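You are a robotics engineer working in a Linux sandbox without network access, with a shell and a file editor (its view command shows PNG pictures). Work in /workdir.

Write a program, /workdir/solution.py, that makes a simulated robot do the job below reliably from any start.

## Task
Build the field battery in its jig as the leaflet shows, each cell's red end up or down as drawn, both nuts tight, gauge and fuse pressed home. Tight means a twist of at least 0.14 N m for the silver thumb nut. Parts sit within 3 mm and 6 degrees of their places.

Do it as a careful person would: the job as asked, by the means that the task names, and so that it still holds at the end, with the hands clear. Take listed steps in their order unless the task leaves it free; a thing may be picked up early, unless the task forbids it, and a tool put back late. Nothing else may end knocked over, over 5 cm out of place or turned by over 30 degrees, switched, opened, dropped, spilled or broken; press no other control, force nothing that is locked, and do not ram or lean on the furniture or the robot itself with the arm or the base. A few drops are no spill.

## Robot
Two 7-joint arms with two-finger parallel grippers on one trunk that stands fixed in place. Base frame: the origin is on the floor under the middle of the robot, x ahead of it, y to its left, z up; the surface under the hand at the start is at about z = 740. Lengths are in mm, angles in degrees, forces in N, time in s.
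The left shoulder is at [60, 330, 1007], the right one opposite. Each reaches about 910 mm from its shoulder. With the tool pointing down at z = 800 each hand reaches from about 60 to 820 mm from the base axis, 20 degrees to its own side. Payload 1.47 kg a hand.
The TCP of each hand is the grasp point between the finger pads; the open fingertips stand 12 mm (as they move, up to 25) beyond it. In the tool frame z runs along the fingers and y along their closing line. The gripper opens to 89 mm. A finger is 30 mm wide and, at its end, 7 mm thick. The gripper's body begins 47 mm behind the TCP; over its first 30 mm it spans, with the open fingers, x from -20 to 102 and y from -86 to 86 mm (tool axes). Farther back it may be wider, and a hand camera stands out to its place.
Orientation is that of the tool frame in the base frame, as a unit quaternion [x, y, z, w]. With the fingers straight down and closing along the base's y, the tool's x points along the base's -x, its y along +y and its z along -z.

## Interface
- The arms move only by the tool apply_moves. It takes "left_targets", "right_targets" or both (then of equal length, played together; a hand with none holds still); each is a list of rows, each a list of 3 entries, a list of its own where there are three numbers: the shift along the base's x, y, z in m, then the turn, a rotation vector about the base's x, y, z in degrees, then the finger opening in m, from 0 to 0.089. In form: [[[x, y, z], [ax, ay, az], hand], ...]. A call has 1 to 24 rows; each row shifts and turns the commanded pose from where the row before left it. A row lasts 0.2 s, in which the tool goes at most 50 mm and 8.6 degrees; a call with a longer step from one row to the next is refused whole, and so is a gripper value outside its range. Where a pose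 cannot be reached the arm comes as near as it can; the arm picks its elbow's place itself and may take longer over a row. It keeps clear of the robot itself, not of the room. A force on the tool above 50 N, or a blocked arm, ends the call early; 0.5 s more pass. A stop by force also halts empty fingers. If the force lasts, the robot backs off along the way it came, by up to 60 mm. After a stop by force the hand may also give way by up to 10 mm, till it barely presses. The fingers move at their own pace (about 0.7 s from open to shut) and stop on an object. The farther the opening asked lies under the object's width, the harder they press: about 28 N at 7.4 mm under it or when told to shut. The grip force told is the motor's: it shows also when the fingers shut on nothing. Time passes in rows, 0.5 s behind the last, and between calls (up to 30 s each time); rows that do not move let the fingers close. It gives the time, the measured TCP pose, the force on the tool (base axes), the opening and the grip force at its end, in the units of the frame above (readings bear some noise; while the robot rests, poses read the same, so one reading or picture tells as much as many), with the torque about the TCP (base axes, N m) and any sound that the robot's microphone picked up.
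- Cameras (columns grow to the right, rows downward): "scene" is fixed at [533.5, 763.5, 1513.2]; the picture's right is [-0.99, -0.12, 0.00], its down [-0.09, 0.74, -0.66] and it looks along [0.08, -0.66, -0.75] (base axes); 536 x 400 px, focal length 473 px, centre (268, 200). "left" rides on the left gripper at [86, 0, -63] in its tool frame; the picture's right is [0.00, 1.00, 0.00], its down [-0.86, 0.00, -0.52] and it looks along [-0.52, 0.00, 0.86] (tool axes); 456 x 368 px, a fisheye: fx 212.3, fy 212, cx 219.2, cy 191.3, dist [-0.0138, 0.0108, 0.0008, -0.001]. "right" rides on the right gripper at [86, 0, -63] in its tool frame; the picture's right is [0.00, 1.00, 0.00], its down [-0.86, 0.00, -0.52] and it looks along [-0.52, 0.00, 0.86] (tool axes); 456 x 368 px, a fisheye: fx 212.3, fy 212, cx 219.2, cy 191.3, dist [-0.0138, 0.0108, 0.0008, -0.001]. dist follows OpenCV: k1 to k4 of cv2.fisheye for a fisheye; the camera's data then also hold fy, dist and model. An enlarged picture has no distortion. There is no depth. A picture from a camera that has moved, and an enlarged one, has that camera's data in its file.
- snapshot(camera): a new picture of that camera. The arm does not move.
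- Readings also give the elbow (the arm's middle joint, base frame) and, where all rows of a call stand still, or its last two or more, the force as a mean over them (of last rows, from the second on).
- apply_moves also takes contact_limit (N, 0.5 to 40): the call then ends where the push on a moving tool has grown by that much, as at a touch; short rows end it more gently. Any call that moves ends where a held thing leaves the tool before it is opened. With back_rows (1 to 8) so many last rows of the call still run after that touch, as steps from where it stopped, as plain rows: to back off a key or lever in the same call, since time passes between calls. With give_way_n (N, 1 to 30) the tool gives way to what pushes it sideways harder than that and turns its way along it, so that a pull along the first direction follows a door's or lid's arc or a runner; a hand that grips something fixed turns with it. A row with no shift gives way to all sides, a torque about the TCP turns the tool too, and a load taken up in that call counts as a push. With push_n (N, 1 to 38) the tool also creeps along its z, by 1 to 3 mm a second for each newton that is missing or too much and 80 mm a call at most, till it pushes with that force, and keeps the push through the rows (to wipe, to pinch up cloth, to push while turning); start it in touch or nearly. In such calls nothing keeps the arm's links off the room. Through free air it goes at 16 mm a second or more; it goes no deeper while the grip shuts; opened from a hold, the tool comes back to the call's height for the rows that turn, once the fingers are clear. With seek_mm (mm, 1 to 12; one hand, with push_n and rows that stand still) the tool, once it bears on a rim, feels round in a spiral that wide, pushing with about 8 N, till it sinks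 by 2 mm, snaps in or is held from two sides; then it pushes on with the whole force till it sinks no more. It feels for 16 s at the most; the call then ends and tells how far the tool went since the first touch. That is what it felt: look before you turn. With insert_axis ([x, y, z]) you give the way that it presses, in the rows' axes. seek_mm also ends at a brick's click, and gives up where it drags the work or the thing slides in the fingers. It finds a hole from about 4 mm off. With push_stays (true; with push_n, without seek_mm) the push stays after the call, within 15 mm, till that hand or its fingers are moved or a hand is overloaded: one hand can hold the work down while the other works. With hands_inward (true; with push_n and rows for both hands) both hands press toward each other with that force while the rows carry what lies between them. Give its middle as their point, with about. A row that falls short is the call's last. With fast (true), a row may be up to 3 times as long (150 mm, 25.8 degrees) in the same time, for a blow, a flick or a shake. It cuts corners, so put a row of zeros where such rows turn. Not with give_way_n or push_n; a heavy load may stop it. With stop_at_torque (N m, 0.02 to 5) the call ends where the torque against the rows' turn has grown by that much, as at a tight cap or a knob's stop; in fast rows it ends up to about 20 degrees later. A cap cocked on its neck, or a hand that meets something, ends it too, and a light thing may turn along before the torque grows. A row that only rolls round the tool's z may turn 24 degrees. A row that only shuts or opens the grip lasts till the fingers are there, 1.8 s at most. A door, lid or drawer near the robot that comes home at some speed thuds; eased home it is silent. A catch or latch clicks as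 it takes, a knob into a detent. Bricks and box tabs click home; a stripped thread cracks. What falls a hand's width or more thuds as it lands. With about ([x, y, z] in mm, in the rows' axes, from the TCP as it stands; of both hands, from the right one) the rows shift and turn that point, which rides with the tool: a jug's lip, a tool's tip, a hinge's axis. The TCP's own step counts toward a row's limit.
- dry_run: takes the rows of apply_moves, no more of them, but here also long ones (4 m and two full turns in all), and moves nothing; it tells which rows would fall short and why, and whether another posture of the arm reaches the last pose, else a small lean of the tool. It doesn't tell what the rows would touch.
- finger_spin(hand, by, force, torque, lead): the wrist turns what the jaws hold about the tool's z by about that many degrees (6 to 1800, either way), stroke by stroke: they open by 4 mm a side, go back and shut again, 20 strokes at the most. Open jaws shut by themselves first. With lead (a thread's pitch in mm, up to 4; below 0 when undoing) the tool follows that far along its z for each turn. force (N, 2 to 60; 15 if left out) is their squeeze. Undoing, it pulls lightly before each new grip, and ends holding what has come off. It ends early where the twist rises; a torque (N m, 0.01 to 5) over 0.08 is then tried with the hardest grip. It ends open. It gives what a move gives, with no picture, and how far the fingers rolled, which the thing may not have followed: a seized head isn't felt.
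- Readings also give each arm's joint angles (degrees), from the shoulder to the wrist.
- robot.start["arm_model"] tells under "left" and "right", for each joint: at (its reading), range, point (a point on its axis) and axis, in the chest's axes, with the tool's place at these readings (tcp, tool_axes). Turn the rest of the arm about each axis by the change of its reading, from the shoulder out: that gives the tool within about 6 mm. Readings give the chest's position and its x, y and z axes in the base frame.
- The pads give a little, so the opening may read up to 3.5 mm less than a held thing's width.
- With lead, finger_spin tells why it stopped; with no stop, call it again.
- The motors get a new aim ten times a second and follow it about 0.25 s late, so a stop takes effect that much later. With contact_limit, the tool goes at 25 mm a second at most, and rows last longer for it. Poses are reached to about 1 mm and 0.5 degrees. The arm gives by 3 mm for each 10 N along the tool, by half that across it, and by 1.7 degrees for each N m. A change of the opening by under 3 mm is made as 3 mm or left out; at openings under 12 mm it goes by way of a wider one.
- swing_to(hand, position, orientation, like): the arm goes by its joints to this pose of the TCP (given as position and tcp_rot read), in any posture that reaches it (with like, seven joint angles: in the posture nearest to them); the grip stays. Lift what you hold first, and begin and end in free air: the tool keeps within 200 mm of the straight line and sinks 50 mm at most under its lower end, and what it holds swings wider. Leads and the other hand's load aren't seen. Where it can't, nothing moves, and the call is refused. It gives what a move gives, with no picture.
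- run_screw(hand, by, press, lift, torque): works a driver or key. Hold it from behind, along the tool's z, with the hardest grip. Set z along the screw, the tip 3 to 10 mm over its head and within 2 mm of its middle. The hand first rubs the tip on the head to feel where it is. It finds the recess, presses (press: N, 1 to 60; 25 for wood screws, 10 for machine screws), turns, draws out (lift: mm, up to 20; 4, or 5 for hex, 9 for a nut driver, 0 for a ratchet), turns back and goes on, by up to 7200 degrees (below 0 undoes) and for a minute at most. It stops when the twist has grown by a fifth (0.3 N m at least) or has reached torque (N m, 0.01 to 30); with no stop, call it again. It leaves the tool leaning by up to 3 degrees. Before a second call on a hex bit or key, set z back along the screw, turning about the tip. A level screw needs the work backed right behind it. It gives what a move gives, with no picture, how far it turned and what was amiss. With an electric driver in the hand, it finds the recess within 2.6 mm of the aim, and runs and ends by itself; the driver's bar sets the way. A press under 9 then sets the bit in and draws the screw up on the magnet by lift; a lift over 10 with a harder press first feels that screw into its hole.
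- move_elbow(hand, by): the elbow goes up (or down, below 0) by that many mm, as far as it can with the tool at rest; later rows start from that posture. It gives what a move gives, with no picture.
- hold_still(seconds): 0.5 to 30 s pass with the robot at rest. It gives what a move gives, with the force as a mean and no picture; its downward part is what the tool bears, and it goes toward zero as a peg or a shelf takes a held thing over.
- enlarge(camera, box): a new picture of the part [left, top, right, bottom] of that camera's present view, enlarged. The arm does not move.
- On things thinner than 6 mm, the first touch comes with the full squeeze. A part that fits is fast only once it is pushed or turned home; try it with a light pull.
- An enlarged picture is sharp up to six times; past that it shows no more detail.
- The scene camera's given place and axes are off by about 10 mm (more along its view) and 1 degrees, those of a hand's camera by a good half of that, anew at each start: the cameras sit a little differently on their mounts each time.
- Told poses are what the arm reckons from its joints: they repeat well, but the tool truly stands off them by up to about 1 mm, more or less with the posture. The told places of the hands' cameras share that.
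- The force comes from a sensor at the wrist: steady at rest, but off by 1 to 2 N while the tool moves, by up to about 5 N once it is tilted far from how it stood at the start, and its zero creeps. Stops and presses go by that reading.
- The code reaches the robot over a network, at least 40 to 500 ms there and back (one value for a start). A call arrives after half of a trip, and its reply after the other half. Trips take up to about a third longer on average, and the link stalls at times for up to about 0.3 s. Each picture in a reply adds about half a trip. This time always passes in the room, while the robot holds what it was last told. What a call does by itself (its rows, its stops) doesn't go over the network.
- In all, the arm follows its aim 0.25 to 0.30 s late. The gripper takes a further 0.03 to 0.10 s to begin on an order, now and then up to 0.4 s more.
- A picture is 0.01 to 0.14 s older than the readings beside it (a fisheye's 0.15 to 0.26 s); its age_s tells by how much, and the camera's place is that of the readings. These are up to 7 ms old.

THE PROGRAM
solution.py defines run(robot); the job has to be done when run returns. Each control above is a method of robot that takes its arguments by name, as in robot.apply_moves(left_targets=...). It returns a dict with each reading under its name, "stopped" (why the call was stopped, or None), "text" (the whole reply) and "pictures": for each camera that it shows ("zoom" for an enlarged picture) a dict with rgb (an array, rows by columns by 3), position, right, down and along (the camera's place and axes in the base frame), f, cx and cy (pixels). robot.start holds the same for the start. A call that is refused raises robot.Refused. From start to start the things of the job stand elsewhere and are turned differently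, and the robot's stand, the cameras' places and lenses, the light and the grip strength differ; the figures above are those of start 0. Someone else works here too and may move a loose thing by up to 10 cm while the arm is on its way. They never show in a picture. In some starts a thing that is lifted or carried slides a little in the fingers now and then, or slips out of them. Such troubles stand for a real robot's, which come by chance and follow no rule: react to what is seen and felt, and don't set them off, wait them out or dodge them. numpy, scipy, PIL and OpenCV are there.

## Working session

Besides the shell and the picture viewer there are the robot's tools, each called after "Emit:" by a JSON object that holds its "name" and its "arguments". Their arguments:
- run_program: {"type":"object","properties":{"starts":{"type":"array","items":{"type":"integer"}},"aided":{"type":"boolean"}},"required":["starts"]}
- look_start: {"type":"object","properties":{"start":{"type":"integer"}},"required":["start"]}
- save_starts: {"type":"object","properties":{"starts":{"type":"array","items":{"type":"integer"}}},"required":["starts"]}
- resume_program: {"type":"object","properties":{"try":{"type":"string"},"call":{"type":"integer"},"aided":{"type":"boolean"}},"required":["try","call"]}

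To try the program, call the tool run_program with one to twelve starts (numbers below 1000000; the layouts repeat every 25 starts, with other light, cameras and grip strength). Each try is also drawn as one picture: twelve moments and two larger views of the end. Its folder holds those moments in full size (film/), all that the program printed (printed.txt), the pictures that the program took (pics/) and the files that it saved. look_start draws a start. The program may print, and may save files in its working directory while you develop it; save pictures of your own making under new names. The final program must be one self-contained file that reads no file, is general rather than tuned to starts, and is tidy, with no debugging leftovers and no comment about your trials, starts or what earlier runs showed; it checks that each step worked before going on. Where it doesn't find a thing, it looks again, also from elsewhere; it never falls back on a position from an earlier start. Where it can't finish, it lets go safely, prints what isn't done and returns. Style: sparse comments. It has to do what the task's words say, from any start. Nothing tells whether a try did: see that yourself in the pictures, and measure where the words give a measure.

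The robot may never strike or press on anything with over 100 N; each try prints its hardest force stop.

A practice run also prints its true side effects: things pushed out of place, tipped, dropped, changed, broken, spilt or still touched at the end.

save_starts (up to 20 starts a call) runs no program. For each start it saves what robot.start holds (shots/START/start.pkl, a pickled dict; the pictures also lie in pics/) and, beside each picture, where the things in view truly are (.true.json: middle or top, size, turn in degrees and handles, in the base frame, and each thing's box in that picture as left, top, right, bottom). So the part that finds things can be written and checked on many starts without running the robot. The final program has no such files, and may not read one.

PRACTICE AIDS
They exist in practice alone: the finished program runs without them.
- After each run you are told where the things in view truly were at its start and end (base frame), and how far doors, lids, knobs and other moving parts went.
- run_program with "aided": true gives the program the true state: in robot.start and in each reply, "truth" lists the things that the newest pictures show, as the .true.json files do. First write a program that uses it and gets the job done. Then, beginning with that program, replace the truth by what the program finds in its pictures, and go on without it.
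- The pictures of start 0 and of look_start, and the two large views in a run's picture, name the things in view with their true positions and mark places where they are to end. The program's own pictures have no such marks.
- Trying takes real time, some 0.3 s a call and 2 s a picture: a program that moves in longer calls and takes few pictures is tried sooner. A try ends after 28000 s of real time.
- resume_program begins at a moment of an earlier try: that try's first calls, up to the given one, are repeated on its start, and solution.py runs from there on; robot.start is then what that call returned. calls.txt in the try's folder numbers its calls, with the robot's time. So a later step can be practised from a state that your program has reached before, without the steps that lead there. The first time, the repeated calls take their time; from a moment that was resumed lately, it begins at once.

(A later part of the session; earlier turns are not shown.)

```bash
cd /workdir; cat src/f_plan.py src/g_bench.py
```

```text
# ---------------------------------------------------------------- planning grasps

TRAVEL = TABLE + 128
PAD = grid((-15.5, 16), (0, 1), 0, 1.0) + np.arange(-30, 0.1)[:, None] * Z
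NEVER = float("inf")


def hand(pose, opening):
    return Thing(hand_kind(round(opening)), pose)


def stands_round(thing):
    return thing.kind.turns > 2 and abs(thing.pose.R[2, 2]) > 0.7


class Grasp:
    """`hold` is the tool's pose in the part's axes."""

    def __init__(self, hold, width, cost):
        self.hold, self.width, self.cost = hold, width, cost


def grasps(thing):
    """Ways to pinch the thing as it lies, with the tool leaning about the fingers' closing line."""
    kind, pose, found = thing.kind, thing.pose, []
    up = int(abs(pose.R[2]).argmax())
    height, level = kind.size[up], [i for i in range(3) if i != up]
    depths = {min(height - 1.0, d) for d in (28, 21, 15, 11, 8)}
    offsets = (0, -9, 9, -12, 12, -15, 15, -18, 18) if up != 2 else (0,)
    for i, j in [level] if stands_round(thing) else [level, level[::-1]]:
        width = kind.size[i]
        for side in () if width > 62 else (90,) if stands_round(thing) else (90, -90):
            yaw = azimuth(pose.R[:, i]) + side
            ahead = rot([0, 0, yaw]) @ X
            for tilt in range(-30, 71, 10):
                R = tool([0, 0, 0], yaw, tilt).R
                pad = (PAD.reshape(-1, 3) + Z * tip_depth(width)) @ R.T
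                low = pad[:, 2].min()
                for depth in depths:
                    along = pad[pad[:, 2] < low + depth] @ ahead
                    for offset in offsets:
                        touch = along[abs(along - along.mean() + offset) < kind.size[j] / 2]
                        if len(touch) > 24:
                            p = thing.middle + ahead * (offset - along.mean()) + Z * (height / 2 - depth - low)
                            cost = 0.04 * abs(tilt) + 0.03 * abs(offset) + 25 / np.sqrt(len(touch)) + 0.5 * (tilt < 0)
                            found.append(Grasp(pose.inv @ Pose(p, R), width, cost))
    return found


def raised(pose, part=None):
    """The pose straight above at which the hand, and the part it holds, clear the whole bench."""
    bottom = min(hand(pose, 20).bottom, NEVER if part is None else part.bottom)
    return pose.shifted(Z * max(25.0, TRAVEL - bottom))


class Station:
    """A place where a part is picked up or put down, and what stands round it."""

    def __init__(self, thing, others, likenesses, spare):
        self.thing, self.spare = thing, spare
        self.poses = [thing.pose @ turn for turn in likenesses]
        cloud = np.concatenate([other.cloud for other in others])
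        self.cloud = cloud[np.linalg.norm(cloud - thing.middle, axis=1) < 330]
        self.bottom = thing.bottom

    def strain(self, arm, pose):
        if pose.R[2, 2] > 0.02 or arm.stretch(pose) > REACH or (pose @ CAMERA.p)[2] < self.thing.middle[2] + 40:
            return NEVER
        top = pose.shifted(Z * (TRAVEL - self.bottom))
        stretch, twist = max(arm.stretch(pose), arm.stretch(top)), arm.attitude(pose)[1]
        if stretch > REACH or arm.stretch(pose) < 260 or abs(twist) > 155:
            return NEVER
        return 0.05 * max(0.0, stretch - 600) + (twist / 100) ** 2

    def crowding(self, pose, width):
        """What the nearness of other things costs, and the opening that goes with it."""
        floor = hand(pose, width).bottom - TABLE
        best = (NEVER, width)
        for spare, cost in zip(self.spare, (0, 0.7, 1.4)) if floor > 0.3 else ():
            opening = min(OPEN, width + 2 * spare)
            gap = hand(pose, width).gap(self.cloud, 10)
            for lift in (0, 20, 45):
                gap = min(gap, hand(pose.shifted(Z * lift), opening).gap(self.cloud, 10)) if gap > 0.4 else 0
            if gap > 0.4:
                best = min(best, (cost + 5 / gap - 0.5, opening))
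            if gap > 6:
                break
        return best

    def options(self, arm, grasp):
        options = [(self.strain(arm, pose @ grasp.hold), k) for k, pose in enumerate(self.poses)]
        return sorted(option for option in options if option[0] < NEVER)

    def best(self, arm, grasp, options, limit):
        """The cheapest Stop for this grasp, if one costs less than the limit."""
        best = None
        for strain, k in options:
            if strain >= limit:
                break
            pose = self.poses[k] @ grasp.hold
            cost, opening = self.crowding(pose, grasp.width)
            if strain + cost < limit and arm.posture(pose) is not None:
                best, limit = Stop(self.poses[k], opening, strain + cost), strain + cost
        return best


class Stop:
    """The part's pose at a station, in the turn that suits the hand, and how far the fingers open there."""

    def __init__(self, part, opening, cost):
        self.part, self.opening, self.cost = part, opening, cost


class Plan:
    def __init__(self, arm, grasp, stops):
        self.arm, self.grasp, self.stops = arm, grasp, stops
        self.cost = grasp.cost + sum(stop.cost for stop in stops)


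def cheapest(arms, holds, stations, limit=30.0):
    """The best arm and grasp that serve all the stations."""
    ranked = []
    for arm in arms:
        for grasp in holds:
            options = []
            for station in stations:
                if all(options):
                    options.append(station.options(arm, grasp))
            if all(options):
                ranked.append((grasp.cost + sum(o[0][0] for o in options), arm, grasp, options))
    best = None
    for least, arm, grasp, options in sorted(ranked, key=lambda r: r[0]):
        if least >= limit:
            break
        stops, slack = [], limit - least
        for station, choice in zip(stations, options):
            stop = station.best(arm, grasp, choice, slack + choice[0][0])
            if stop is None:
                break
            stops.append(stop)
            slack -= stop.cost - choice[0][0]
        else:
            best = Plan(arm, grasp, stops)
            limit = best.cost
    return best


def pick_station(thing, others):
    return Station(thing, others, thing.kind.likenesses() if stands_round(thing) else [Pose()], (8, 5, 3))


def place_station(thing, others):
    return Station(thing, others, thing.kind.likenesses(), (4, 2.2))


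def meeting(giver, hold_a, taker, hold_b, point):
    """A pose of a cell in mid-air, and the taker's hold on it, that both hands reach without touching."""
    def ranked(arm, poses):
        costs = [(0.02 * norm(arm.attitude(p)[0]) + (arm.attitude(p)[1] / 90) ** 2 + 0.05 * max(0, arm.stretch(p) - 590), k)
                 for k, p in enumerate(poses) if arm.within_reach(p) and arm.stretch(p) > 300 and p.R[2, 2] < 0.2]
        return sorted(costs)[:6]

    found, turns = [], CELL.likenesses()
    toward_giver = np.sign((hold_a.p - CELL.middle)[2])
    for swing in (-30, -15, 0, 15, 30):
        for pitch in (-20, 0, 20):
            R = rot([0, 0, giver.sign * toward_giver * 90 + swing]) @ rot([0, 90 + pitch, 0])
            poses = [Pose(point - R @ CELL.middle, R) @ turn for turn in turns]
            for cost_a, a in ranked(giver, [p @ hold_a for p in poses]):
                for cost_b, b in ranked(taker, [p @ hold_b for p in poses]):
                    found.append((cost_a + cost_b, poses[a], poses[b]))
    for _, a, b in sorted(found, key=lambda f: f[0])[:200]:
        giving, taking = hand(a @ hold_a, 34), hand(b @ hold_b, 34)
        if taking.gap(giving.cloud) > 7 and all(arm.posture(h.pose) is not None for arm, h in ((giver, giving), (taker, taking))):
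            return a, b
    return None


def poking(arms, point, obstacle):
    """The arm and the pose with the least lean in which the shut fingers bear on the point from above."""
    for tilt in range(0, 61, 5):
        found, tip = [], [-14.5 * (tilt > 0), 0, tip_depth(0)]
        for arm in arms:
            R = tool(point, azimuth(point - arm.shoulder), tilt).R
            pose = Pose(point - R @ tip, R)
            if 280 < arm.stretch(pose) and max(arm.stretch(pose), arm.stretch(raised(pose))) < REACH - 15:
                if hand(pose, 0).gap(obstacle) > 8 and arm.posture(pose) is not None:
                    found.append((arm, pose))
        if found:
            return min(found, key=lambda f: f[0].stretch(f[1]))
    raise Trouble("no hand can press there")

# ---------------------------------------------------------------- knowing the bench

SPOTS = {"right": ((0, -180), (220, -160), (220, 80)), "left": ((-210, -170), (-380, -110), (-290, 90))}


def facing(arm, eye, target, roll=0.0):
    """A tool pose whose camera looks at the target from `eye`, or from as near to it as the arm gets."""
    for _ in range(40):
        d = unit(target - eye)
        R = rot(unit(np.cross(-Z, d)) * between(-Z, d)) @ tool(eye, azimuth(eye - arm.shoulder) + roll, 20).R
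        pose = Pose(eye - R @ CAMERA.p, R)
        if arm.stretch(pose) < REACH - 25:
            break
        eye = eye - 15 * unit((eye - arm.shoulder) * [1, 1, 0])
    return pose


def square(frame, x, y, half_x, half_y, heights=(0,)):
    return frame @ [[x + i * half_x, y + j * half_y, z] for i in (-1, 1) for j in (-1, 1) for z in heights]


def calibrate(arm, views, rough):
    """Correct the arm's camera mount from its views of the jig, and return the jig."""
    corners, seen = square(Pose(), 0, 0, 90, 40, (0, 80)), []
    for view in views:
        pose = spot_jig(view, rough.p, 60, 1.5, rough.yaw + np.arange(-8, 9))[1]
        jig = settle([view], Thing(JIG, pose), (10, 10, 10, 3, 3, 3), (8, 6, 4, 3, 2, 2))
        if agreement([view], jig) > 0.6:
            seen.append((view, view.pose.inv @ jig.pose @ corners))
    if len(seen) < 2:
        raise Trouble("the jig does not show clearly")

    def misfit(x):
        points = rough.nudged([x[6], x[7], 0, 0, 0, x[8]]) @ corners
        return np.concatenate([(v.told.nudged(x[:6]).inv @ points - q).ravel() for v, q in seen] + [x[:3] / 4, x[3:6] * 3])

    x = least_squares(misfit, np.zeros(9), loss="soft_l1").x
    arm.mount[:] = x[:6]
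    jig = Thing(JIG, rough.nudged([x[6], x[7], 0, 0, 0, x[8]]))
    return settle([v for v, _ in seen], jig, (5, 5, 0, 0, 0, 2), (6, 4, 3, 3, 2, 2), mount=arm.mount)


class Bench:
    """Where everything stands, and the ways of the two arms between it."""

    def __init__(self, robot):
        self.link = Link(robot)
        self.arms = [Arm(self.link, "right"), Arm(self.link, "left")]
        self.frame = self.jig = self.leaflet = self.lost = None
        self.fastened = False
        self.fixed, self.loose, self.built = [], [], []

    def other(self, arm):
        return self.arms[arm is self.arms[0]]

    def things(self, but=None):
        return [t for t in self.fixed + self.built + self.loose if t is not but]

    def clear(self, arm, path):
        """Whether the hand and its load get along the path without touching the leaflet or the other hand."""
        other = self.other(arm)
        cloud = np.concatenate([t.cloud for t in (self.leaflet, hand(other.pose, other.width)) if t])
        for pose in path[:-1]:
            moving = [hand(pose, arm.width)] + ([arm.carried(pose)] if arm.load else [])
            if not arm.within_reach(pose) or min(t.gap(cloud) for t in moving) < 8:
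                return False
        return True

    def above(self, arm, pose):
        bottom = min(t.bottom for t in [hand(pose, 20)] + ([arm.carried(pose)] if arm.load else []))
        return pose.shifted(Z * max(0.0, TRAVEL - bottom))

    def rise(self, arm):
        top = self.above(arm, arm.pose)
        if not arm.at(top, 1):
            arm.move(top, step=20)

    def travel(self, arm, goal, alone=True):
        """Go over the bench to a pose in free air."""
        if alone:
            self.park(self.other(arm))
        self.rise(arm)
        start = arm.pose

        def drawn_back(pose, by):
            return pose.shifted(by * (0.4 * Z - unit(self.frame.R[:, 1] + unit((pose.p - arm.shoulder) * [1, 1, 0]))))

        for first, last in ((0, 0), (70, 0), (0, 70), (70, 70), (140, 140), (210, 210), (-70, -70)):
            stops = [start, drawn_back(start, first), drawn_back(goal, last), goal]
            path = [self.above(arm, p) for a, b in zip(stops, stops[1:]) if norm(a.p - b.p) or a.R is not b.R for p in arm.glide(a, b)]
            if self.clear(arm, path):
                arm.move(*path, goal, rest=2)
                break
        if not arm.at(goal):
            high = [drawn_back(self.above(arm, goal), by).shifted(Z * 60) for by in (150, 70, 0)]
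            high = [pose for pose in high if arm.within_reach(pose) and arm.posture(pose) is not None]
            if high:
                arm.move(drawn_back(self.above(arm, arm.pose), 150).shifted(Z * 60))
                arm.swing(high[0])
                arm.move(goal, rest=2)
        if not arm.at(goal):
            raise Trouble(f"the {arm.side} hand does not get to its place")

    def park(self, arm):
        place = tool([250, arm.sign * 600, 1050], arm.sign * 50)
        if not arm.at(place, 10):
            self.travel(arm, place, False)

    def find_jig(self):
        for x, y in ((420, 300), (480, 150), (330, 480)):
            found = []
            for arm in self.arms:
                arm.swing(tool([x, arm.sign * y, 1080], 0, 31))
                arm.play(arm.still(3))
                found.append(spot_jig(arm.snapshot()))
            score, self.frame = max(found, key=lambda f: f[0])
            if score > 0.18:
                return
        raise Trouble("no jig is to be seen")

    def look_from(self, arm, eye, target, roll=0.0):
        self.travel(arm, facing(arm, self.frame @ eye, self.frame @ target, roll))

    def jig_views(self, arm):
        views = []
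        for x, y, roll in ((-50, -60, 80), (0, -110, -80), (110, -130, 0), (-130, -110, 0)):
            self.look_from(arm, (x * arm.sign, y, 270), (0, 0, 0), -roll * arm.sign)
            views.append(arm.zoom(square(self.frame, 0, 0, 120, 50, (0, 60))))
        return views

    def bench_views(self, arm, spots, aside=0.0):
        """Pictures of spots on the bench, each from above and aslant."""
        views = []
        for x, y in spots:
            for eye in ((x + aside, y - 70, 340), (x + 190 * arm.sign + aside, y - 130 - abs(aside), 300)):
                self.look_from(arm, eye, (x, y, 0))
                views.append(take_grey(arm.zoom(square(self.frame, x, y, 150, 125), 0), self.frame))
        return views

    def survey(self):
        self.find_jig()
        views, wide, jigs = [], [], []
        for arm in self.arms:
            of_jig = self.jig_views(arm)
            wide.append(arm.snapshot())
            jigs.append(calibrate(arm, of_jig, self.frame))
            views += of_jig + self.bench_views(arm, SPOTS[arm.side])
        self.frame = jigs[min(range(2), key=lambda i: norm(self.arms[i].shoulder - self.frame.p))].pose
        for view in views + wide:
            take_grey(view, self.frame)
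        self.jig = max((Thing(JIG, self.frame @ turn) for turn in JIG.likenesses()), key=lambda jig: markings(views, jig))
        self.leaflet = spot_leaflet(wide, self.frame)
        self.fixed = [self.jig, self.leaflet]
        for kind in (RACK, TRAY):
            self.fixed += find(views, kind, (self.frame, *BENCH), self.fixed, 1, [self.jig])
        for kind in COUNTS:
            self.take_stock(views, kind)
        self.search()

    def missing(self, kind):
        return COUNTS[kind] - sum(t.kind is kind for t in self.loose + self.built)

    def take_stock(self, views, kind, region=BENCH):
        """Look in the views for those of this kind that are not accounted for."""
        if self.missing(kind):
            self.loose += find(views, kind, (self.frame, *region), self.fixed + self.built, self.missing(kind),
                               [self.jig] + self.loose)

    def search(self):
        """Go over the whole bench again, from other places, while any part is missing."""
        for aside in (60, -60):
            if any(map(self.missing, COUNTS)):
                log("\nsearch")
                views = [view for arm in self.arms for view in self.bench_views(arm, SPOTS[arm.side], aside)]
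                self.loose = []
                for kind in COUNTS:
                    self.take_stock(views, kind)

    def look_round(self, thing):
        """Look for a thing round the place where it was last."""
        arm = min(self.arms, key=lambda arm: abs(norm(thing.middle - arm.shoulder) - 550))
        x, y, _ = self.frame.inv @ thing.middle
        half = 125 + thing.kind.size.max() / 2
        self.take_stock(self.bench_views(arm, [(x, y)]), thing.kind, ((x - half, x + half), (y - half, y + half)))
```

```bash
cd /workdir; cat src/h_hand.py src/i_nuts.py src/j_job.py
```

```text
# ---------------------------------------------------------------- handling parts

def total(route):
    return sum(plan.cost for plan in route)


class Handling(Bench):
    def route(self, thing, goal, others):
        """One plan that takes the thing to the goal, or two that meet in mid-air; None if there is neither."""
        pick, place = pick_station(thing, others), place_station(goal, others)
        routes = [[cheapest(self.arms, grasps(thing), [pick, place])]]
        if thing.kind is CELL and thing.pose.R[2, 2] * goal.pose.R[2, 2] < -0.5:
            routes = [[cheapest([arm], grasps(thing), [pick]), cheapest([self.other(arm)], grasps(goal), [place])]
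                      for arm in self.arms]
        return min((route for route in routes if all(route)), key=total, default=None)

    def choose(self, goal):
        """The loose part that gets to the goal most easily, and its route; None if none gets there at one go."""
        for likeness in (1, 0, -1):
            routes = [(thing, self.route(thing, goal, self.things(but=thing))) for thing in self.loose
                      if thing.kind is goal.kind and round(thing.pose.R[2, 2] * goal.pose.R[2, 2]) == likeness]
            if any(route for _, route in routes):
                return min((r for r in routes if r[1]), key=lambda r: total(r[1]))
        return None

    def free_places(self, kind, others, most):
        """Poses in which a part can rest on bare table, the handiest places first."""
        cloud = np.concatenate([other.cloud for other in others])
        cloud = cloud[cloud[:, 2] < TABLE + 80, :2]
        spots = (self.frame @ grid((-400, 261), (-240, 61), 0, 20.0)).reshape(-1, 3)
        room = np.array([np.linalg.norm(cloud - spot[:2], axis=1).min() for spot in spots]) - norm(kind.size[:2]) / 2
        cost = np.linalg.norm(spots - [540, 0, TABLE], axis=1) + 8 * np.maximum(0, 45 - room)
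        cost[room < 8] = NEVER
        for _ in range(most):
            if cost.min() < NEVER:
                spot = spots[cost.argmin()]
                cost[np.linalg.norm(spots - spot, axis=1) < 70] = NEVER
                yield [kind.resting(rest, *spot[:2], yaw) for rest in kind.rests for yaw in range(0, 360, 45)]

    def detour(self, goal):
        """A loose part and a plan that lays it down where it has a route to the goal."""
        for thing in (t for t in self.loose if t.kind is goal.kind):
            others = self.things(but=thing)
            pick, holds, found = pick_station(thing, others), grasps(thing), []
            for poses in self.free_places(thing.kind, others, 6):
                for staged in (Thing(thing.kind, pose) for pose in poses):
                    plan = cheapest(self.arms, holds, [pick, pick_station(staged, others)])
                    onward = plan and self.route(staged, goal, others)
                    if onward:
                        found.append([plan, *onward])
                if found:
                    return thing, min(found, key=total)[0]
        raise Trouble(f"there is no way to bring a {goal.kind.name} to its place")

    def sight(self, arm, thing, span):
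        """Measure a thing again from where the hand now is; returns the picture, or None if it is not there."""
        view = take_grey(arm.zoom(thing.cloud, 6 + 2 * span), self.frame)
        covers = self.things(but=thing)
        sweep(view, thing, [0] if stands_round(thing) else np.linspace(-span, span, 9), span, covers)
        settle([view], thing, (5, 5, 0, 0, 0, 5), (6, 4, 3, 2), covers)
        log(f"s{agreement([view], thing, covers, 2):.2f}/{markings([view], thing, covers):.1f}")
        return view if agreement([view], thing, covers, 2) > 0.45 else None

    def pick(self, plan, thing):
        arm, grasp, stop = plan.arm, plan.grasp, plan.stops[0]
        thing.pose, arm.opening = stop.part, stop.opening
        pose = thing.pose @ grasp.hold
        log("\npick", thing.kind.name, arm.side, round(plan.cost, 1), "tilt", round(between(pose.R[:, 2], -Z)))
        self.travel(arm, raised(pose))
        self.loose.remove(thing)
        self.lost = thing
        clearance = thing.middle[2] + thing.extent[2] / 2 + 8 - hand(pose, stop.opening).bottom
        for span, upper, lower in ((7, clearance + 15, clearance), (2.5, clearance, 3), (2, 3, 2)):
            if not self.sight(arm, thing, span):
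                raise Trouble(f"the {thing.kind.name} is not where it was")
            pose = thing.pose @ grasp.hold
            arm.move(pose.shifted(Z * upper), pose.shifted(Z * lower), rest=2, contact_limit=6)
            if not arm.at(pose.shifted(Z * lower)):
                raise Trouble(f"something is in the way to the {thing.kind.name}")
        if arm.move(pose, step=1, contact_limit=3)["stopped"]:
            arm.move(arm.aim.shifted(Z * 1.2))
        view = arm.close_on(grasp.width) and self.sight(arm, thing, 2)
        if not view:
            arm.grip(stop.opening)
            raise Trouble(f"the fingers missed the {thing.kind.name}")
        arm.load = Load(arm, thing, view)
        self.lost = None
        arm.move(arm.aim.shifted(Z * 20), step=10)
        self.rise(arm)

    def lower(self, arm, pose):
        """Let the held part down until it bears; returns how far that is above the tool's `pose`."""
        if arm.pose.p[2] - pose.p[2] > 4:
            arm.move(arm.aim.shifted(Z * (pose.p[2] + 3 - arm.pose.p[2])), step=2.5, contact_limit=5)
        if arm.pose.p[2] - pose.p[2] < 4.5:
            arm.move(arm.aim.shifted(Z * (pose.p[2] - 4 - arm.pose.p[2])), step=1, contact_limit=3)
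        log("end", round(arm.pose.p[2] - pose.p[2], 1))
        return arm.pose.p[2] - pose.p[2]

    def put_down(self, arm, stop):
        log("put down")
        self.travel(arm, self.above(arm, stop.part @ arm.load.hold))
        arm.load.check(arm.zoom(arm.carried().cloud))
        arm.move((stop.part @ arm.load.hold).shifted(Z * 15), step=20)
        self.lower(arm, stop.part @ arm.load.hold)
        self.loose.append(Thing(arm.load.kind, stop.part))
        arm.let_go(stop.opening)
        self.rise(arm)

    def lay_aside(self, arm):
        """Lay whatever the hand holds on a free part of the table."""
        kind, others = arm.load.kind, self.things()
        for poses in self.free_places(kind, others, 12):
            stations = [pick_station(Thing(kind, pose.shifted(Z * lift) @ turn), others)
                        for pose in poses for turn in kind.likenesses()[:2] for lift in (0, 6)]
            plans = [cheapest([arm], [Grasp(arm.load.hold, arm.width + 1, 0)], [station]) for station in stations]
            if any(plans):
                return self.put_down(arm, min(filter(None, plans), key=lambda plan: plan.cost).stops[0])
        raise Trouble(f"there is no place to lay the {kind.name} down")

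    def hand_over(self, giver, taker, grasp):
        """Pass a cell from one hand to the other, which takes it by its other end."""
        points = sorted((self.frame @ [x, -110, 250] for x in range(-150, 251, 50)), key=lambda p: abs(p[1]))
        found = next(filter(None, (meeting(giver, giver.load.hold, taker, grasp.hold, p) for p in points[:4])), None)
        if not found:
            raise Trouble("the hands cannot meet")
        given, taken = found
        self.travel(giver, given @ giver.load.hold)
        giver.load.check(giver.zoom(giver.carried().cloud))
        away = unit(given.R[:, 2] * (grasp.hold.p - CELL.middle)[2])
        cell = Thing(CELL, giver.carried().pose @ given.inv @ taken)
        taker.opening = 34
        self.travel(taker, (cell.pose @ grasp.hold).shifted(110 * away), False)

        def measure(span):
            view, covers = taker.zoom(cell.cloud, 6 + 2 * span), [hand(giver.pose, giver.width + 1)]
            sweep(view, cell, [0], span, covers, view.pose.R)
            settle([view], cell, (2, 2, 0.5, 1, 1, 0), (8, 6, 4, 3, 2), covers, cell.pose.R)
            log(f"h{agreement([view], cell, covers, 2):.2f}")
            return view

        try:
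            for distance, span in ((35, 6), (0, 2)):
                taker.move((cell.pose @ grasp.hold).shifted(distance * away), rest=2, contact_limit=6)
                giver.check_grip()
                measure(span)
            taker.move(cell.pose @ grasp.hold)
            if not taker.close_on(grasp.width):
                raise Trouble("the other hand missed the cell")
        except Trouble:
            taker.grip(34)
            taker.move(taker.pose.shifted(110 * away), step=20)
            raise
        giver.let_go(34)
        giver.play(giver.still(2))
        taker.load = Load(taker, cell, measure(3))
        giver.move(giver.pose.shifted(-110 * away), step=20)
        self.park(giver)

# ---------------------------------------------------------------- turning nuts

PITCH = 0.8
LID_TOP = TABLE + 96.5
TIGHT, FIRM = 0.15, 0.2


class Wrench:
    """A hand that turns a nut about its stud in strokes, from the yaw `first` clockwise to `last`."""

    def __init__(self, arm, nut, tilt):
        self.arm, self.nut = arm, nut
        R, corner = tool([0, 0, 0], 0, tilt).R, [-15.5, 0, tip_depth(NUT.size[0])]
        self.hold = Pose([min(7, tilt / 2) - 15.5, 0, 3] - R @ corner, R)
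        self.first = self.last = self.yaw = self.zero = 0.0

    def pose(self, yaw):
        lead = PITCH * wrap(yaw - (self.first + self.last) / 2) / 360
        return flat(*self.nut.pose.p[:2], LID_TOP + lead, yaw) @ self.hold

    def widen(self, obstacle):
        """Find the widest stroke that the arm reaches, and return its angle."""
        arm, heading = self.arm, azimuth(self.nut.middle - self.arm.shoulder)
        good = np.array([yaw for yaw in heading + np.arange(-120, 121, 5)
                         if 280 < arm.stretch(self.pose(yaw)) < REACH - 4 and hand(self.pose(yaw), 34).gap(obstacle) > 8])
        run = max(np.split(good, np.flatnonzero(np.diff(good) > 6) + 1), key=len)
        if len(run) < 2:
            return 0.0
        self.yaw, half = (run[0] + run[-1]) / 2, min(80, (run[-1] - run[0]) / 2)
        self.first, self.last = self.yaw + half, self.yaw - half
        poses = [self.pose(self.first), self.pose(self.last), raised(self.pose(self.yaw))]
        return 2 * half * all(arm.stretch(p) < REACH and arm.posture(p) is not None for p in poses)

    def turn(self, yaw, **options):
        path = [self.pose(a) for a in np.linspace(self.yaw, yaw, int(abs(yaw - self.yaw) / 8) + 2)[1:]]
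        stopped = self.arm.move(*path, **options)["stopped"]
        middle = (self.first + self.last) / 2
        self.yaw = middle + wrap(self.arm.pose.yaw - middle) if stopped else yaw
        return stopped

    def twist(self):
        lever = (self.arm.pose.p - self.nut.middle) / 1000
        return self.arm.reading("moment")[2] + np.cross(lever, self.arm.force)[2] - self.zero

    def regrip(self, opening):
        self.arm.grip(30)
        self.turn(self.first, rest=3)
        self.zero += self.twist()
        self.arm.grip(opening)
        if abs(self.arm.width - NUT.size[0] + 1) > 3:
            self.arm.grip(34)
            raise Trouble("the nut is not between the fingers")

    def run_down(self, most):
        """Turn with a light grip until the nut bears or has gone `most` degrees."""
        turned = 0.0
        while turned < most - 1:
            self.regrip(NUT.size[0] - 5)
            bears = self.turn(max(self.last, self.first + turned - most), stop_at_torque=0.09)
            turned += self.first - self.yaw
            self.nut.pose.p[2] = max(LID_TOP, self.nut.pose.p[2] - PITCH * (self.first - self.yaw) / 360)
            if bears:
                break
        log("ran", round(turned), self.arm.force.round())

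    def wring(self):
        """One stroke with the hardest grip, in small steps; returns the greatest twist met."""
        self.regrip(0)
        peak = 0.0
        while self.yaw - 3 >= self.last and peak < FIRM:
            self.turn(self.yaw - 3)
            peak = max(peak, self.twist())
        log(f"wrung {self.first - self.yaw:.0f} {peak:.2f} {self.arm.reading('grasp_force')}")
        return peak

    def tighten(self):
        peaks = []
        while len(peaks) < 8:
            peaks.append(self.wring())
            if peaks[-1] >= FIRM or sum(peak >= TIGHT for peak in peaks) >= 3:
                return
            if peaks[-1] < 0.06:
                self.run_down(4 * 360)
        raise Trouble("a nut does not get tight")


def wrench_for(arms, nut, obstacle):
    """The way to turn the nut that has a useful stroke with the least lean."""
    for least in (90, 40):
        for tilt in range(0, 36, 5):
            wrenches = [Wrench(arm, nut, tilt) for arm in arms]
            strokes = [wrench.widen(obstacle) for wrench in wrenches]
            if max(strokes) >= least:
                return wrenches[int(np.argmax(strokes))]
    raise Trouble("no hand can turn the nut")

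# ---------------------------------------------------------------- the job

class Step:
    """A part, its seat in the jig, the part that guides it, and how far above its seat it meets that part."""

    def __init__(self, kind, seat, guide, entry):
        self.kind, self.seat, self.guide, self.entry = kind, seat, guide, entry


STACK = [Step(CELL, flat(x, y, 8), JIG, 13) for x, y in CUPS[0:2] + CUPS[4:6]]
STACK += [Step(CELL, Pose([x, y, 73], OVERTURNED), JIG, 13) for x, y in CUPS[2:4] + CUPS[6:8]]
STACK += [Step(FRAME, flat(0, 0, 60), JIG, 48.5)]
STACK += [Step(kind, flat(x, 0, 73), FRAME, 5) for kind, x in ((RED, -54), (BLUE, 0), (BLACK, 54))]
STACK += [Step(LID, flat(0, 0, 87), JIG, 21.5)]
STACK += [Step(NUT, flat(x, 0, 101.5), LID, 7) for x in (-STUD, STUD)]
PLUGS = [Step(GAUGE, flat(22, 0, 98.6), LID, 6.5), Step(FUSE, flat(-36, 0, 98), LID, 7)]


class Target:
    """Where the held part has to go; it follows the part that guides it as that is measured anew."""

    def __init__(self, arm, part, guide, entry):
        self.arm, self.entry = arm, entry
        self.guide = Thing(guide.kind, guide.pose)
        self.seat = guide.pose.inv @ part

    @property
    def part(self):
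        return self.guide.pose @ self.seat

    def over(self, height):
        return (self.part @ self.arm.load.hold).shifted(Z * height)

    @property
    def height(self):
        return self.arm.pose.p[2] - self.over(0).p[2]


class Job(Handling):
    def align(self, arm, target):
        """Measure the held part and the part that guides it in one picture."""
        guide, wide = target.guide, arm.load.kind.size[0] > 100
        view = arm.zoom(np.r_[arm.carried().cloud, guide.cloud if wide else square(target.part, 0, 0, 45, 35)])
        arm.load.check(view)
        covers = [arm.carried()] + [t for t in self.things() if t.kind is not guide.kind]
        settle([view], guide, (2, 2, 1, 0.1, 0.1, 1) if wide else (2, 2, 0, 0, 0, 1), (6, 4, 3, 2, 2), covers)
        log(f"a{agreement([view], guide, covers, 1.5):.2f}")

    def approach(self, arm, target):
        """Bring the held part to just above its mouth."""
        self.align(arm, target)
        arm.move(target.over(target.entry + 15), target.over(target.entry + 5), rest=2, contact_limit=6)
        self.align(arm, target)
        arm.move(target.over(target.entry + 3))

    def drop_in(self, arm, target):
        self.approach(arm, target)
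        arm.move(target.over(target.entry - 4), step=1, contact_limit=3)
        log("in", round(target.height - target.entry, 1))
        if target.height > target.entry - 2.5:
            arm.play(arm.still(2), push_n=8, seek_mm=3, insert_axis=[0, 0, -1])
            log("SEEK", (arm.pose.p - target.over(0).p).round(1))
        return self.lower(arm, target.over(0)) < 2.5

    def over_studs(self, arm, target):
        """Feel a long part onto the studs, one end after the other."""
        aside = -75 * self.frame.R[:, 1] - 35 * unit(target.over(0).R[:, 0] * [1, 1, 0])
        self.travel(arm, self.above(arm, target.over(target.entry + 20).shifted(aside)))
        self.align(arm, target)
        arm.move(target.over(target.entry + 20))
        tips = target.part.shifted(Z * target.entry)
        far = X * np.sign((tips.inv @ (arm.pose @ CAMERA.p))[0])

        def pose(a, b):
            a, b = a + far * STUD, b - far * STUD
            return tips @ Pose(a, rot(unit(np.cross(far, a - b)) * between(far, a - b))) @ Pose(-far * STUD) @ arm.load.hold

        def sinks(up, down):
            arm.move(up, step=3, rest=3)
            free = arm.force
            arm.move(down, step=1.5, rest=4)
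            log(f"t{(arm.force - free)[2]:.1f}")
            if arm.force[2] - free[2] < 0.8:
                return True
            arm.move(up, step=3, rest=2)
            arm.load.check(arm.zoom(arm.carried().cloud))
            return False

        rings = [(0, 0)] + [(rot([0, 0, 360 * i / n]) @ X * r)[:2] for r, n in ((0.9, 6), (1.8, 12)) for i in range(n)]
        for x, y in rings:
            if sinks(pose([x, y, 2.5], [x, y, 9]), pose([x, y, -3], [x, y, 3.5])):
                for swing in (0, 0.8, -0.8, 1.6, -1.6, 2.4, -2.4):
                    if sinks(pose([x, y, -3], [x, y + swing, 2.5]), pose([x, y, -3], [x, y + swing, -3])):
                        return self.lower(arm, target.over(0)) < 3
        return False

    def push_in(self, arm, target):
        self.approach(arm, target)
        arm.bear_down(19, target.over(-4).p[2])
        return target.height < 2.5 and arm.is_anchored(2.5)

    def insert(self, arm, stop, step):
        target = Target(arm, stop.part, next(t for t in self.things() if t.kind is step.guide), step.entry)
        way = self.over_studs if step.kind in (FRAME, LID) else self.push_in if step in PLUGS else self.drop_in
        for _ in range(3):
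            if way != self.over_studs:
                self.travel(arm, self.above(arm, target.over(step.entry + 20)))
            if way(arm, target):
                log("truth", arm.zoom(np.r_[arm.carried().cloud, square(target.part, 0, 0, 45, 35)]).n)
                self.built.append(Thing(step.kind, stop.part))
                arm.let_go(stop.opening)
                return self.rise(arm)
            arm.move(arm.aim.shifted(Z * (step.entry + 8 - target.height)), step=5)
        raise Trouble(f"the {step.kind.name} does not go into its place")

    def fit(self, step):
        """Put one part in its place, and put right what goes wrong on the way."""
        goal = Thing(step.kind, self.jig.pose @ step.seat)
        for tries_left in range(6, -1, -1):
            try:
                found = self.choose(goal)
                if not found:
                    thing, plan = self.detour(goal)
                    self.pick(plan, thing)
                    self.put_down(plan.arm, plan.stops[1])
                    continue
                thing, (first, *rest) = found
                last = rest[0] if rest else first
                self.pick(first, thing)
                if rest:
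                    self.hand_over(first.arm, last.arm, last.grasp)
                return self.insert(last.arm, last.stops[-1], step)
            except Trouble as trouble:
                log("\nTROUBLE", trouble)
                note("trouble", self)
                if not tries_left:
                    raise
                self.recover(trouble)
        raise Trouble(f"the {step.kind.name} does not get to its place")

    def recover(self, trouble):
        """Empty the hands and find again what has gone astray."""
        for arm in self.arms:
            self.rise(arm)
        for arm in self.arms:
            if arm.load:
                self.lay_aside(arm)
        lost, self.lost = getattr(trouble, "part", self.lost), None
        if lost:
            self.look_round(lost)
        self.search()

    def take_nut(self, nut):
        """Bring open fingers down round a nut on its stud."""
        wrench = wrench_for(self.arms, nut, self.leaflet.cloud)
        arm = wrench.arm
        log("\nnut", arm.side, round(between(wrench.hold.R[:, 2], -Z)), round(wrench.first - wrench.last))
        arm.opening = 34
        self.travel(arm, raised(wrench.pose(wrench.yaw)))
        for height, span in ((19, 3), (0, 2)):
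            if not self.sight(arm, nut, span):
                raise Trouble("a nut is not on its stud")
            arm.move(wrench.pose(wrench.yaw).shifted(Z * height), rest=2, contact_limit=5)
        return wrench

    def fasten(self):
        """Draw the nuts down in turn, as one alone would tip the lid up."""
        def start(wrench):
            wrench.run_down(5 * 360)
            if not wrench.arm.is_anchored(2):
                raise Trouble("a nut does not catch its thread")

        def bring_to_bear(wrench):
            wrench.run_down(8 * 360)

        a, b = (thing for thing in self.built if thing.kind is NUT)
        for nut, actions in ((a, [start]), (b, [bring_to_bear]), (a, [bring_to_bear, Wrench.tighten]),
                             (b, [Wrench.tighten]), (a, [Wrench.tighten])):
            wrench = self.take_nut(nut)
            try:
                for action in actions:
                    action(wrench)
            finally:
                wrench.arm.grip(34)
                wrench.turn((wrench.first + wrench.last) / 2)
                self.rise(wrench.arm)

    def press_home(self, part):
        """Press on a plug with the shut fingers until it sinks no more."""
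        top = part.pose @ (Z * part.kind.size[2])
        arm, pose = poking(self.arms, top, self.leaflet.cloud)
        arm.opening = 0
        self.travel(arm, raised(pose))
        arm.move(pose.shifted(Z * 12), step=10, rest=2)
        arm.move(pose.shifted(-4 * Z), step=1.5, contact_limit=2)
        pressed = arm.bear_down(24, pose.p[2] - 6)
        height = arm.pose.p[2] - pose.p[2]
        log("\npress", arm.side, round(between(pose.R[:, 2], -Z)), round(height, 1))
        self.rise(arm)
        if not pressed or height > 2:
            raise Trouble(f"the {part.kind.name} does not go home")

    def build(self):
        for step in STACK[len(self.built):]:
            self.fit(step)
            note(f"step{len(self.built)}", self)
        if not self.fastened:
            self.fasten()
            self.fastened = True
            note("fastened", self)
        for step in PLUGS[len(self.built) - len(STACK):]:
            self.fit(step)
            self.press_home(self.built[-1])
            note(f"step{len(self.built)}", self)

    def withdraw(self):
        for arm in self.arms:
            self.rise(arm)
        for arm in self.arms:
            if arm.load:
                self.lay_aside(arm)
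        for arm in self.arms:
            self.park(arm)
```

```bash
cd /workdir; cat an.py tr.py tx.py resume.py sub.py t13.py; ls; ls runs | tail -15; ls runs/025_start21
```

```text
from dev import *
KINDS={k.name:k for k in list(globals().values()) if isinstance(k,Kind)}
KINDS['hand']=hand_kind(19); os.system('rm -f v/z.png v/y.png')
NAMES={'lithium cell':CELL,'orange frame':FRAME,'red contact block':RED,'blue contact block':BLUE,'black contact block':BLACK,'pack lid':LID,'silver thumb nut':NUT,'pack fuse':FUSE}
def TH(t): return Thing(KINDS[t[0]],Pose(t[1],t[2]))
def truth(s):
    T={}
    for c in ['scene','left','right']:
        for t in json.load(open(f'/workdir/shots/{s%25}/pics/000_{c}.true.json'))['things']: T[(t['name'],tuple(t['centre']))]=t
    return list(T.values())
class Run:
    def __init__(s,n,start=None):
        s.dir=glob.glob(f'/workdir/runs/{n:03d}*')[0] if start is None else f'/workdir/runs/{n:03d}_start{start}'
        s.start=start; s.log=pickle.load(open(s.dir+'/log.pkl','rb')); s.V={v['n']:v for v in s.log['views']}; s.calls={c['n']:c for c in s.log['calls']}; s.marks=s.log['marks']; s.fits=s.log['fits']
    def mount(s,side):
        m=[m for m in s.marks if m['state']]
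        return m[0]['state']['arms'][side=='left']['mount'].copy() if m else np.zeros(6)
    def view(s,n,mount=None):
        v=s.V[n]; f=sorted((f for f in glob.glob(f'{s.dir}/pics/*.png') if '/000_' not in f),key=lambda f:int(f.split('/')[-1].split('_')[0]))[::-1][list(s.V)[::-1].index(n)]
        pic=dict(v['pic'],rgb=cv2.imread(f)[...,::-1].copy()); t=Pose(*v['tcp'])
        w=View(pic,t@CAMERA,s.mount(v['side']) if mount is None else mount,[Thing(hand_kind(round(v['width']+1),False),t)]); w.n=n; w.tcp=t; w.side=v['side']; return w
    def tcp(s,n,side):
        r=s.calls[n]['reply']; return Pose(r[side+'_position'],Rotation.from_quat(r[side+'_tcp_rot']).as_matrix())
    def trace(s,a=0,b=9999):
        for n,c in s.calls.items():
            if a<=n<=b:
                for m in s.marks:
                    if m['n']==n-1: print('  --',m['tag'])
                A=c['args']; r=c.get('reply',{})
                if c['name'] in('enlarge','snapshot'): print(n,c['name']); continue
                side='left' if 'left_targets' in A or A.get('hand')=='left' else 'right'; rows=A.get(side+'_targets',[])
                o={k:v for k,v in A.items() if not k.endswith('targets') and k not in('hand','position','orientation','like')}
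                d=np.sum([x[0] for x in rows],0)*1000 if rows else np.zeros(3); w=np.sum([x[1] for x in rows],0) if rows else np.zeros(3)
                if not r: print(n,c['name'],'REFUSED',c['refused']); continue
                L=lambda v,k=1: ','.join(f'{x:.{k}f}' for x in v)
                print(n,c['name'][:5],side[0],len(rows),f"d={L(d)} w={norm(w):.0f} g={rows[-1][2]*1000 if rows else 0:.0f}",o or '',f"> {L(r[side+'_position'])} F={L(r[side+'_wrist_force'])} M={L(r[side+'_moment'],2)} w={r[side+'_gripper_width']} g={r[side+'_grasp_force']}",(r['stopped'] or '')[:70])
    def show(s,ns,cols=3,scale=1,gamma=.8,out='v/z.png',overlay=True):
        ims=[]
        for n in ns:
            v=s.view(n); F=[f for f in s.fits if n in f['views']] if overlay else []; im=draw(v,[],scale,gamma=gamma,label=str(n))
            for f in F:
                P,uv,_=visible_edges(v,TH(f['after']),[TH(c) for c in f['covers']])
                for u in uv: cv2.circle(im,tuple(np.round(((u+.5)*scale-.5)*8).astype(int)),4,(0,255,255),-1,cv2.LINE_AA,3)
            ims.append(im)
        save(out,mont(ims,cols))
    def stock(s):
        st=[m for m in s.marks if m['tag']=='survey'][0]['state']; T=truth(s.start); J=Pose(*st['frame']); out=f'{s.start} J{J.p[:2].round(1)}{J.yaw:.1f}'
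        for t,d in zip(st['fixed']+st['loose'],st['dbg']):
            t=TH(t); tt=[u for u in T if NAMES[u['name']] is t.kind]
            e=min([np.r_[t.middle-u['centre']+(t.kind is LID)*4.5*Z,abs(between(t.pose.R[:,2],Z)-u['tilt'])] for u in tt],key=norm) if tt else None
            if d: out+=f' {t.kind.name[:3]}{d[0]}'+('' if e is None else f'/{norm(e):.0f}' if norm(e)<5 else f'/BAD{norm(e):.0f}{(J.inv@t.middle).round()[:2]}')
        print(out)
def restore(r,tag,n=None):
    "an offline Job in the state of a mark"
    m=[m for m in r.marks if m['tag']==tag][-1]; st=m['state']
    class R: start=load(r.start%25)
    b=Job(R); b.frame=Pose(*st['frame']); b.fixed,b.loose,b.built=([TH(t) for t in st[k]] for k in('fixed','loose','built')); b.jig,b.leaflet=b.fixed[:2]
    for a,s in zip(b.arms,st['arms']): a.mount[:]=s['mount']; a.opening=s['opening']
    b.link.state=[c['reply'] for k,c in r.calls.items() if k<=(n or m['n']) and 'left_position' in c.get('reply',{})][-1]
    return b
"tr.py run [starts]: only the lines with events"
import sys,glob,pickle,re
for d in sorted(glob.glob(f'/workdir/runs/{int(sys.argv[1]):03d}_*'),key=lambda d:int(d.split('start')[-1])):
    if len(sys.argv)>2 and d.split('start')[-1] not in sys.argv[2:]: continue
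    L=pickle.load(open(d+'/log.pkl','rb')); T=L.get('text','').split('\n'); print('==',d.split('/')[-1],round(L['marks'][-1]['wall']))
    for i,l in enumerate(T):
        nxt=T[i+1] if i+1<len(T) else ''
        if re.search('TROUBLE|GAVE|SLID|SEEK|search|Trace|Error|put down',l) or re.match('TROUBLE|GAVE',nxt) or len(re.findall(r' t-?\d',l))>5:
            l=re.sub(r'(-?[\d.]+:-?\d+/\d+ )+(-?[\d.]+:-?\d+/\d+ )',r'..\2',l); l=re.sub(r'truth \d+','',l); l=re.sub(r'( t-?[\d.]+( m[\d.]+)?){6,}',lambda m:f' taps*{m.group(0).count(" t")}',l); l=re.sub(r'/[01]\.\d\b','',l)
            print('  ',l.replace('0.','.')[:330])
"tx.py run [starts] : the logs of a run"
import sys,glob,pickle
for d in sorted(glob.glob(f'/workdir/runs/{int(sys.argv[1]):03d}_*')):
    if len(sys.argv)>2 and d.split('start')[-1] not in sys.argv[2:]: continue
    L=pickle.load(open(d+'/log.pkl','rb')); print('==',d.split('/')[-1]); print(L.get('text'))
"resume.py run start tag probe -> solution.py with the state of that mark built in; prints the call number"
from an import *
import base64,zlib
r=Run(int(sys.argv[1]),int(sys.argv[2])); m=[m for m in r.marks if m['tag']==sys.argv[3]][-1]
st=dict(r.log['start']); st.pop('truth',None)
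st['pictures']=r.log.get('lens') or {s:{k:v for k,v in [v for v in r.log['views'] if v['side']==s][0]['pic'].items()} for s in('left','right')}
last=[c['reply'] for k,c in r.calls.items() if k<=m['n'] and 'left_position' in c.get('reply',{})][-1]; last={k:v for k,v in last.items() if k not in('truth','text')}
def plain(x): return x.tolist() if isinstance(x,(np.ndarray,np.generic)) else {k:plain(v) for k,v in x.items()} if isinstance(x,dict) else [plain(v) for v in x] if isinstance(x,(list,tuple)) else x
open('v/state.py','w').write('\n_RES='+repr(plain(dict(start=st,mark=m,last=last)))+'\n')
os.system(f'./mk.sh hook.py v/state.py {sys.argv[4]}'); print('call',m['n'])
A,B,P,D,E,F,G,H='src/a_geom.py src/b_view.py src/c_parts.py src/d_arm.py src/e_find.py src/f_plan.py src/g_bench.py src/h_hand.py'.split(); I,J='src/i_nuts.py','src/j_job.py'
def sub(f,a,b):
    s=open(f).read(); assert s.count(a)==1,(f,s.count(a),a); open(f,'w').write(s.replace(a,b))
def cut(f,a,b,new):
    "replace from the start of a up to the start of b"
    s=open(f).read(); i=s.index(a); j=s.index(b,i+1) if b else len(s); open(f,'w').write(s[:i]+new+s[j:])
from t12 import *
NAMES['charge gauge module']=GAUGE
JT={**{0:(707,79),3:(707,-21),5:(707,-21),9:(707,-21),10:(707,-21),13:(707,-21),14:(707,-21),16:(707,-21),18:(657,-171),24:(707,-21)},**JT}
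for s in map(int,sys.argv[1:]):
    class R: start=load(s)
    b=Job(R); J=flat(*JT[s][:2],740,(JT[s]+(-102.7,))[2]); b.frame=J; b.jig=Thing(JIG,J); b.leaflet=Thing(LEAFLET,J@Pose([10,132,0],rot([-30,0,0]))); b.fixed=[b.jig,b.leaflet]
    b.loose=things_of(truth(s)); out=f'{s}'; t0=time.time(); slow=0
    for st in STACK+PLUGS:
        goal=Thing(st.kind,J@st.seat); t1=time.time()
        if not any(t.kind is st.kind for t in b.loose): out+=f' no-{st.kind.name}'*(st.kind is not GAUGE); b.built.append(goal); continue
        try:
            f=b.choose(goal)
            if not f:
                t,p=b.detour(goal); out+=f' {st.kind.name} via {desc(p)}'; t.pose=p.stops[1].part; f=b.choose(goal)
            if total(f[1])>9 or st.kind is FUSE: out+=f' {st.kind.name} '+'|'.join(map(desc,f[1]))
            b.loose.remove(f[0])
        except Trouble as e: out+=f' !!{e}'
        b.built.append(goal); slow=max(slow,time.time()-t1)
        try:
            if st.kind is NUT: w=wrench_for(b.arms,goal,b.leaflet.cloud); out+=f' W{w.arm.side[0]}{between(w.hold.R[:,2],-Z):.0f}/{w.first-w.last:.0f}'
        except Trouble as e: out+=f' !!{e}'
    for t in b.built[-2:]: a,p=poking(b.arms,t.pose@(Z*20),b.leaflet.cloud); out+=f' P{a.side[0]}{between(p.R[:,2],-Z):.0f}'
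    print(out,f'{time.time()-t0:.0f}s/{slow:.0f}',flush=True)
    if s==23:
        t=[t for t in b.loose if t.kind is FUSE][0]; print(t.middle,J.inv@t.middle,t.pose.yaw); H=grasps(t); print(len(H))
        for a in b.arms:
            print(a.side,sorted((round(a.stretch(t.pose@g.hold)),round(between((t.pose@g.hold).R[:,2],-Z)),round(a.attitude(t.pose@g.hold)[1])) for g in H)[:30:3])
        print(desc(cheapest(b.arms,H,[pick_station(t,b.things(but=t))])))
an.py
both.sh
dev.py
ds.py
geofit.py
hook.py
lib0.py
mk.sh
mont.py
pics
probe.py
probe2.py
resume.py
runs
shots
show.py
solution.py
src
start0
sub.py
t.py
t1.py
t10.py
t11.py
t12.py
t13.py
t2.py
t3.py
t4.py
t5.py
t6.py
t7.py
t8.py
t9.py
tab.py
tr.py
tx.py
v
020_start0
021_start0
022_start0
023_start0
024_start0
025_start1
025_start11
025_start15
025_start20
025_start21
025_start23
025_start5
025_start6
025_start7
025_start8
calls.txt
film
film.png
log.pkl
pics
printed.txt
solution.py
```

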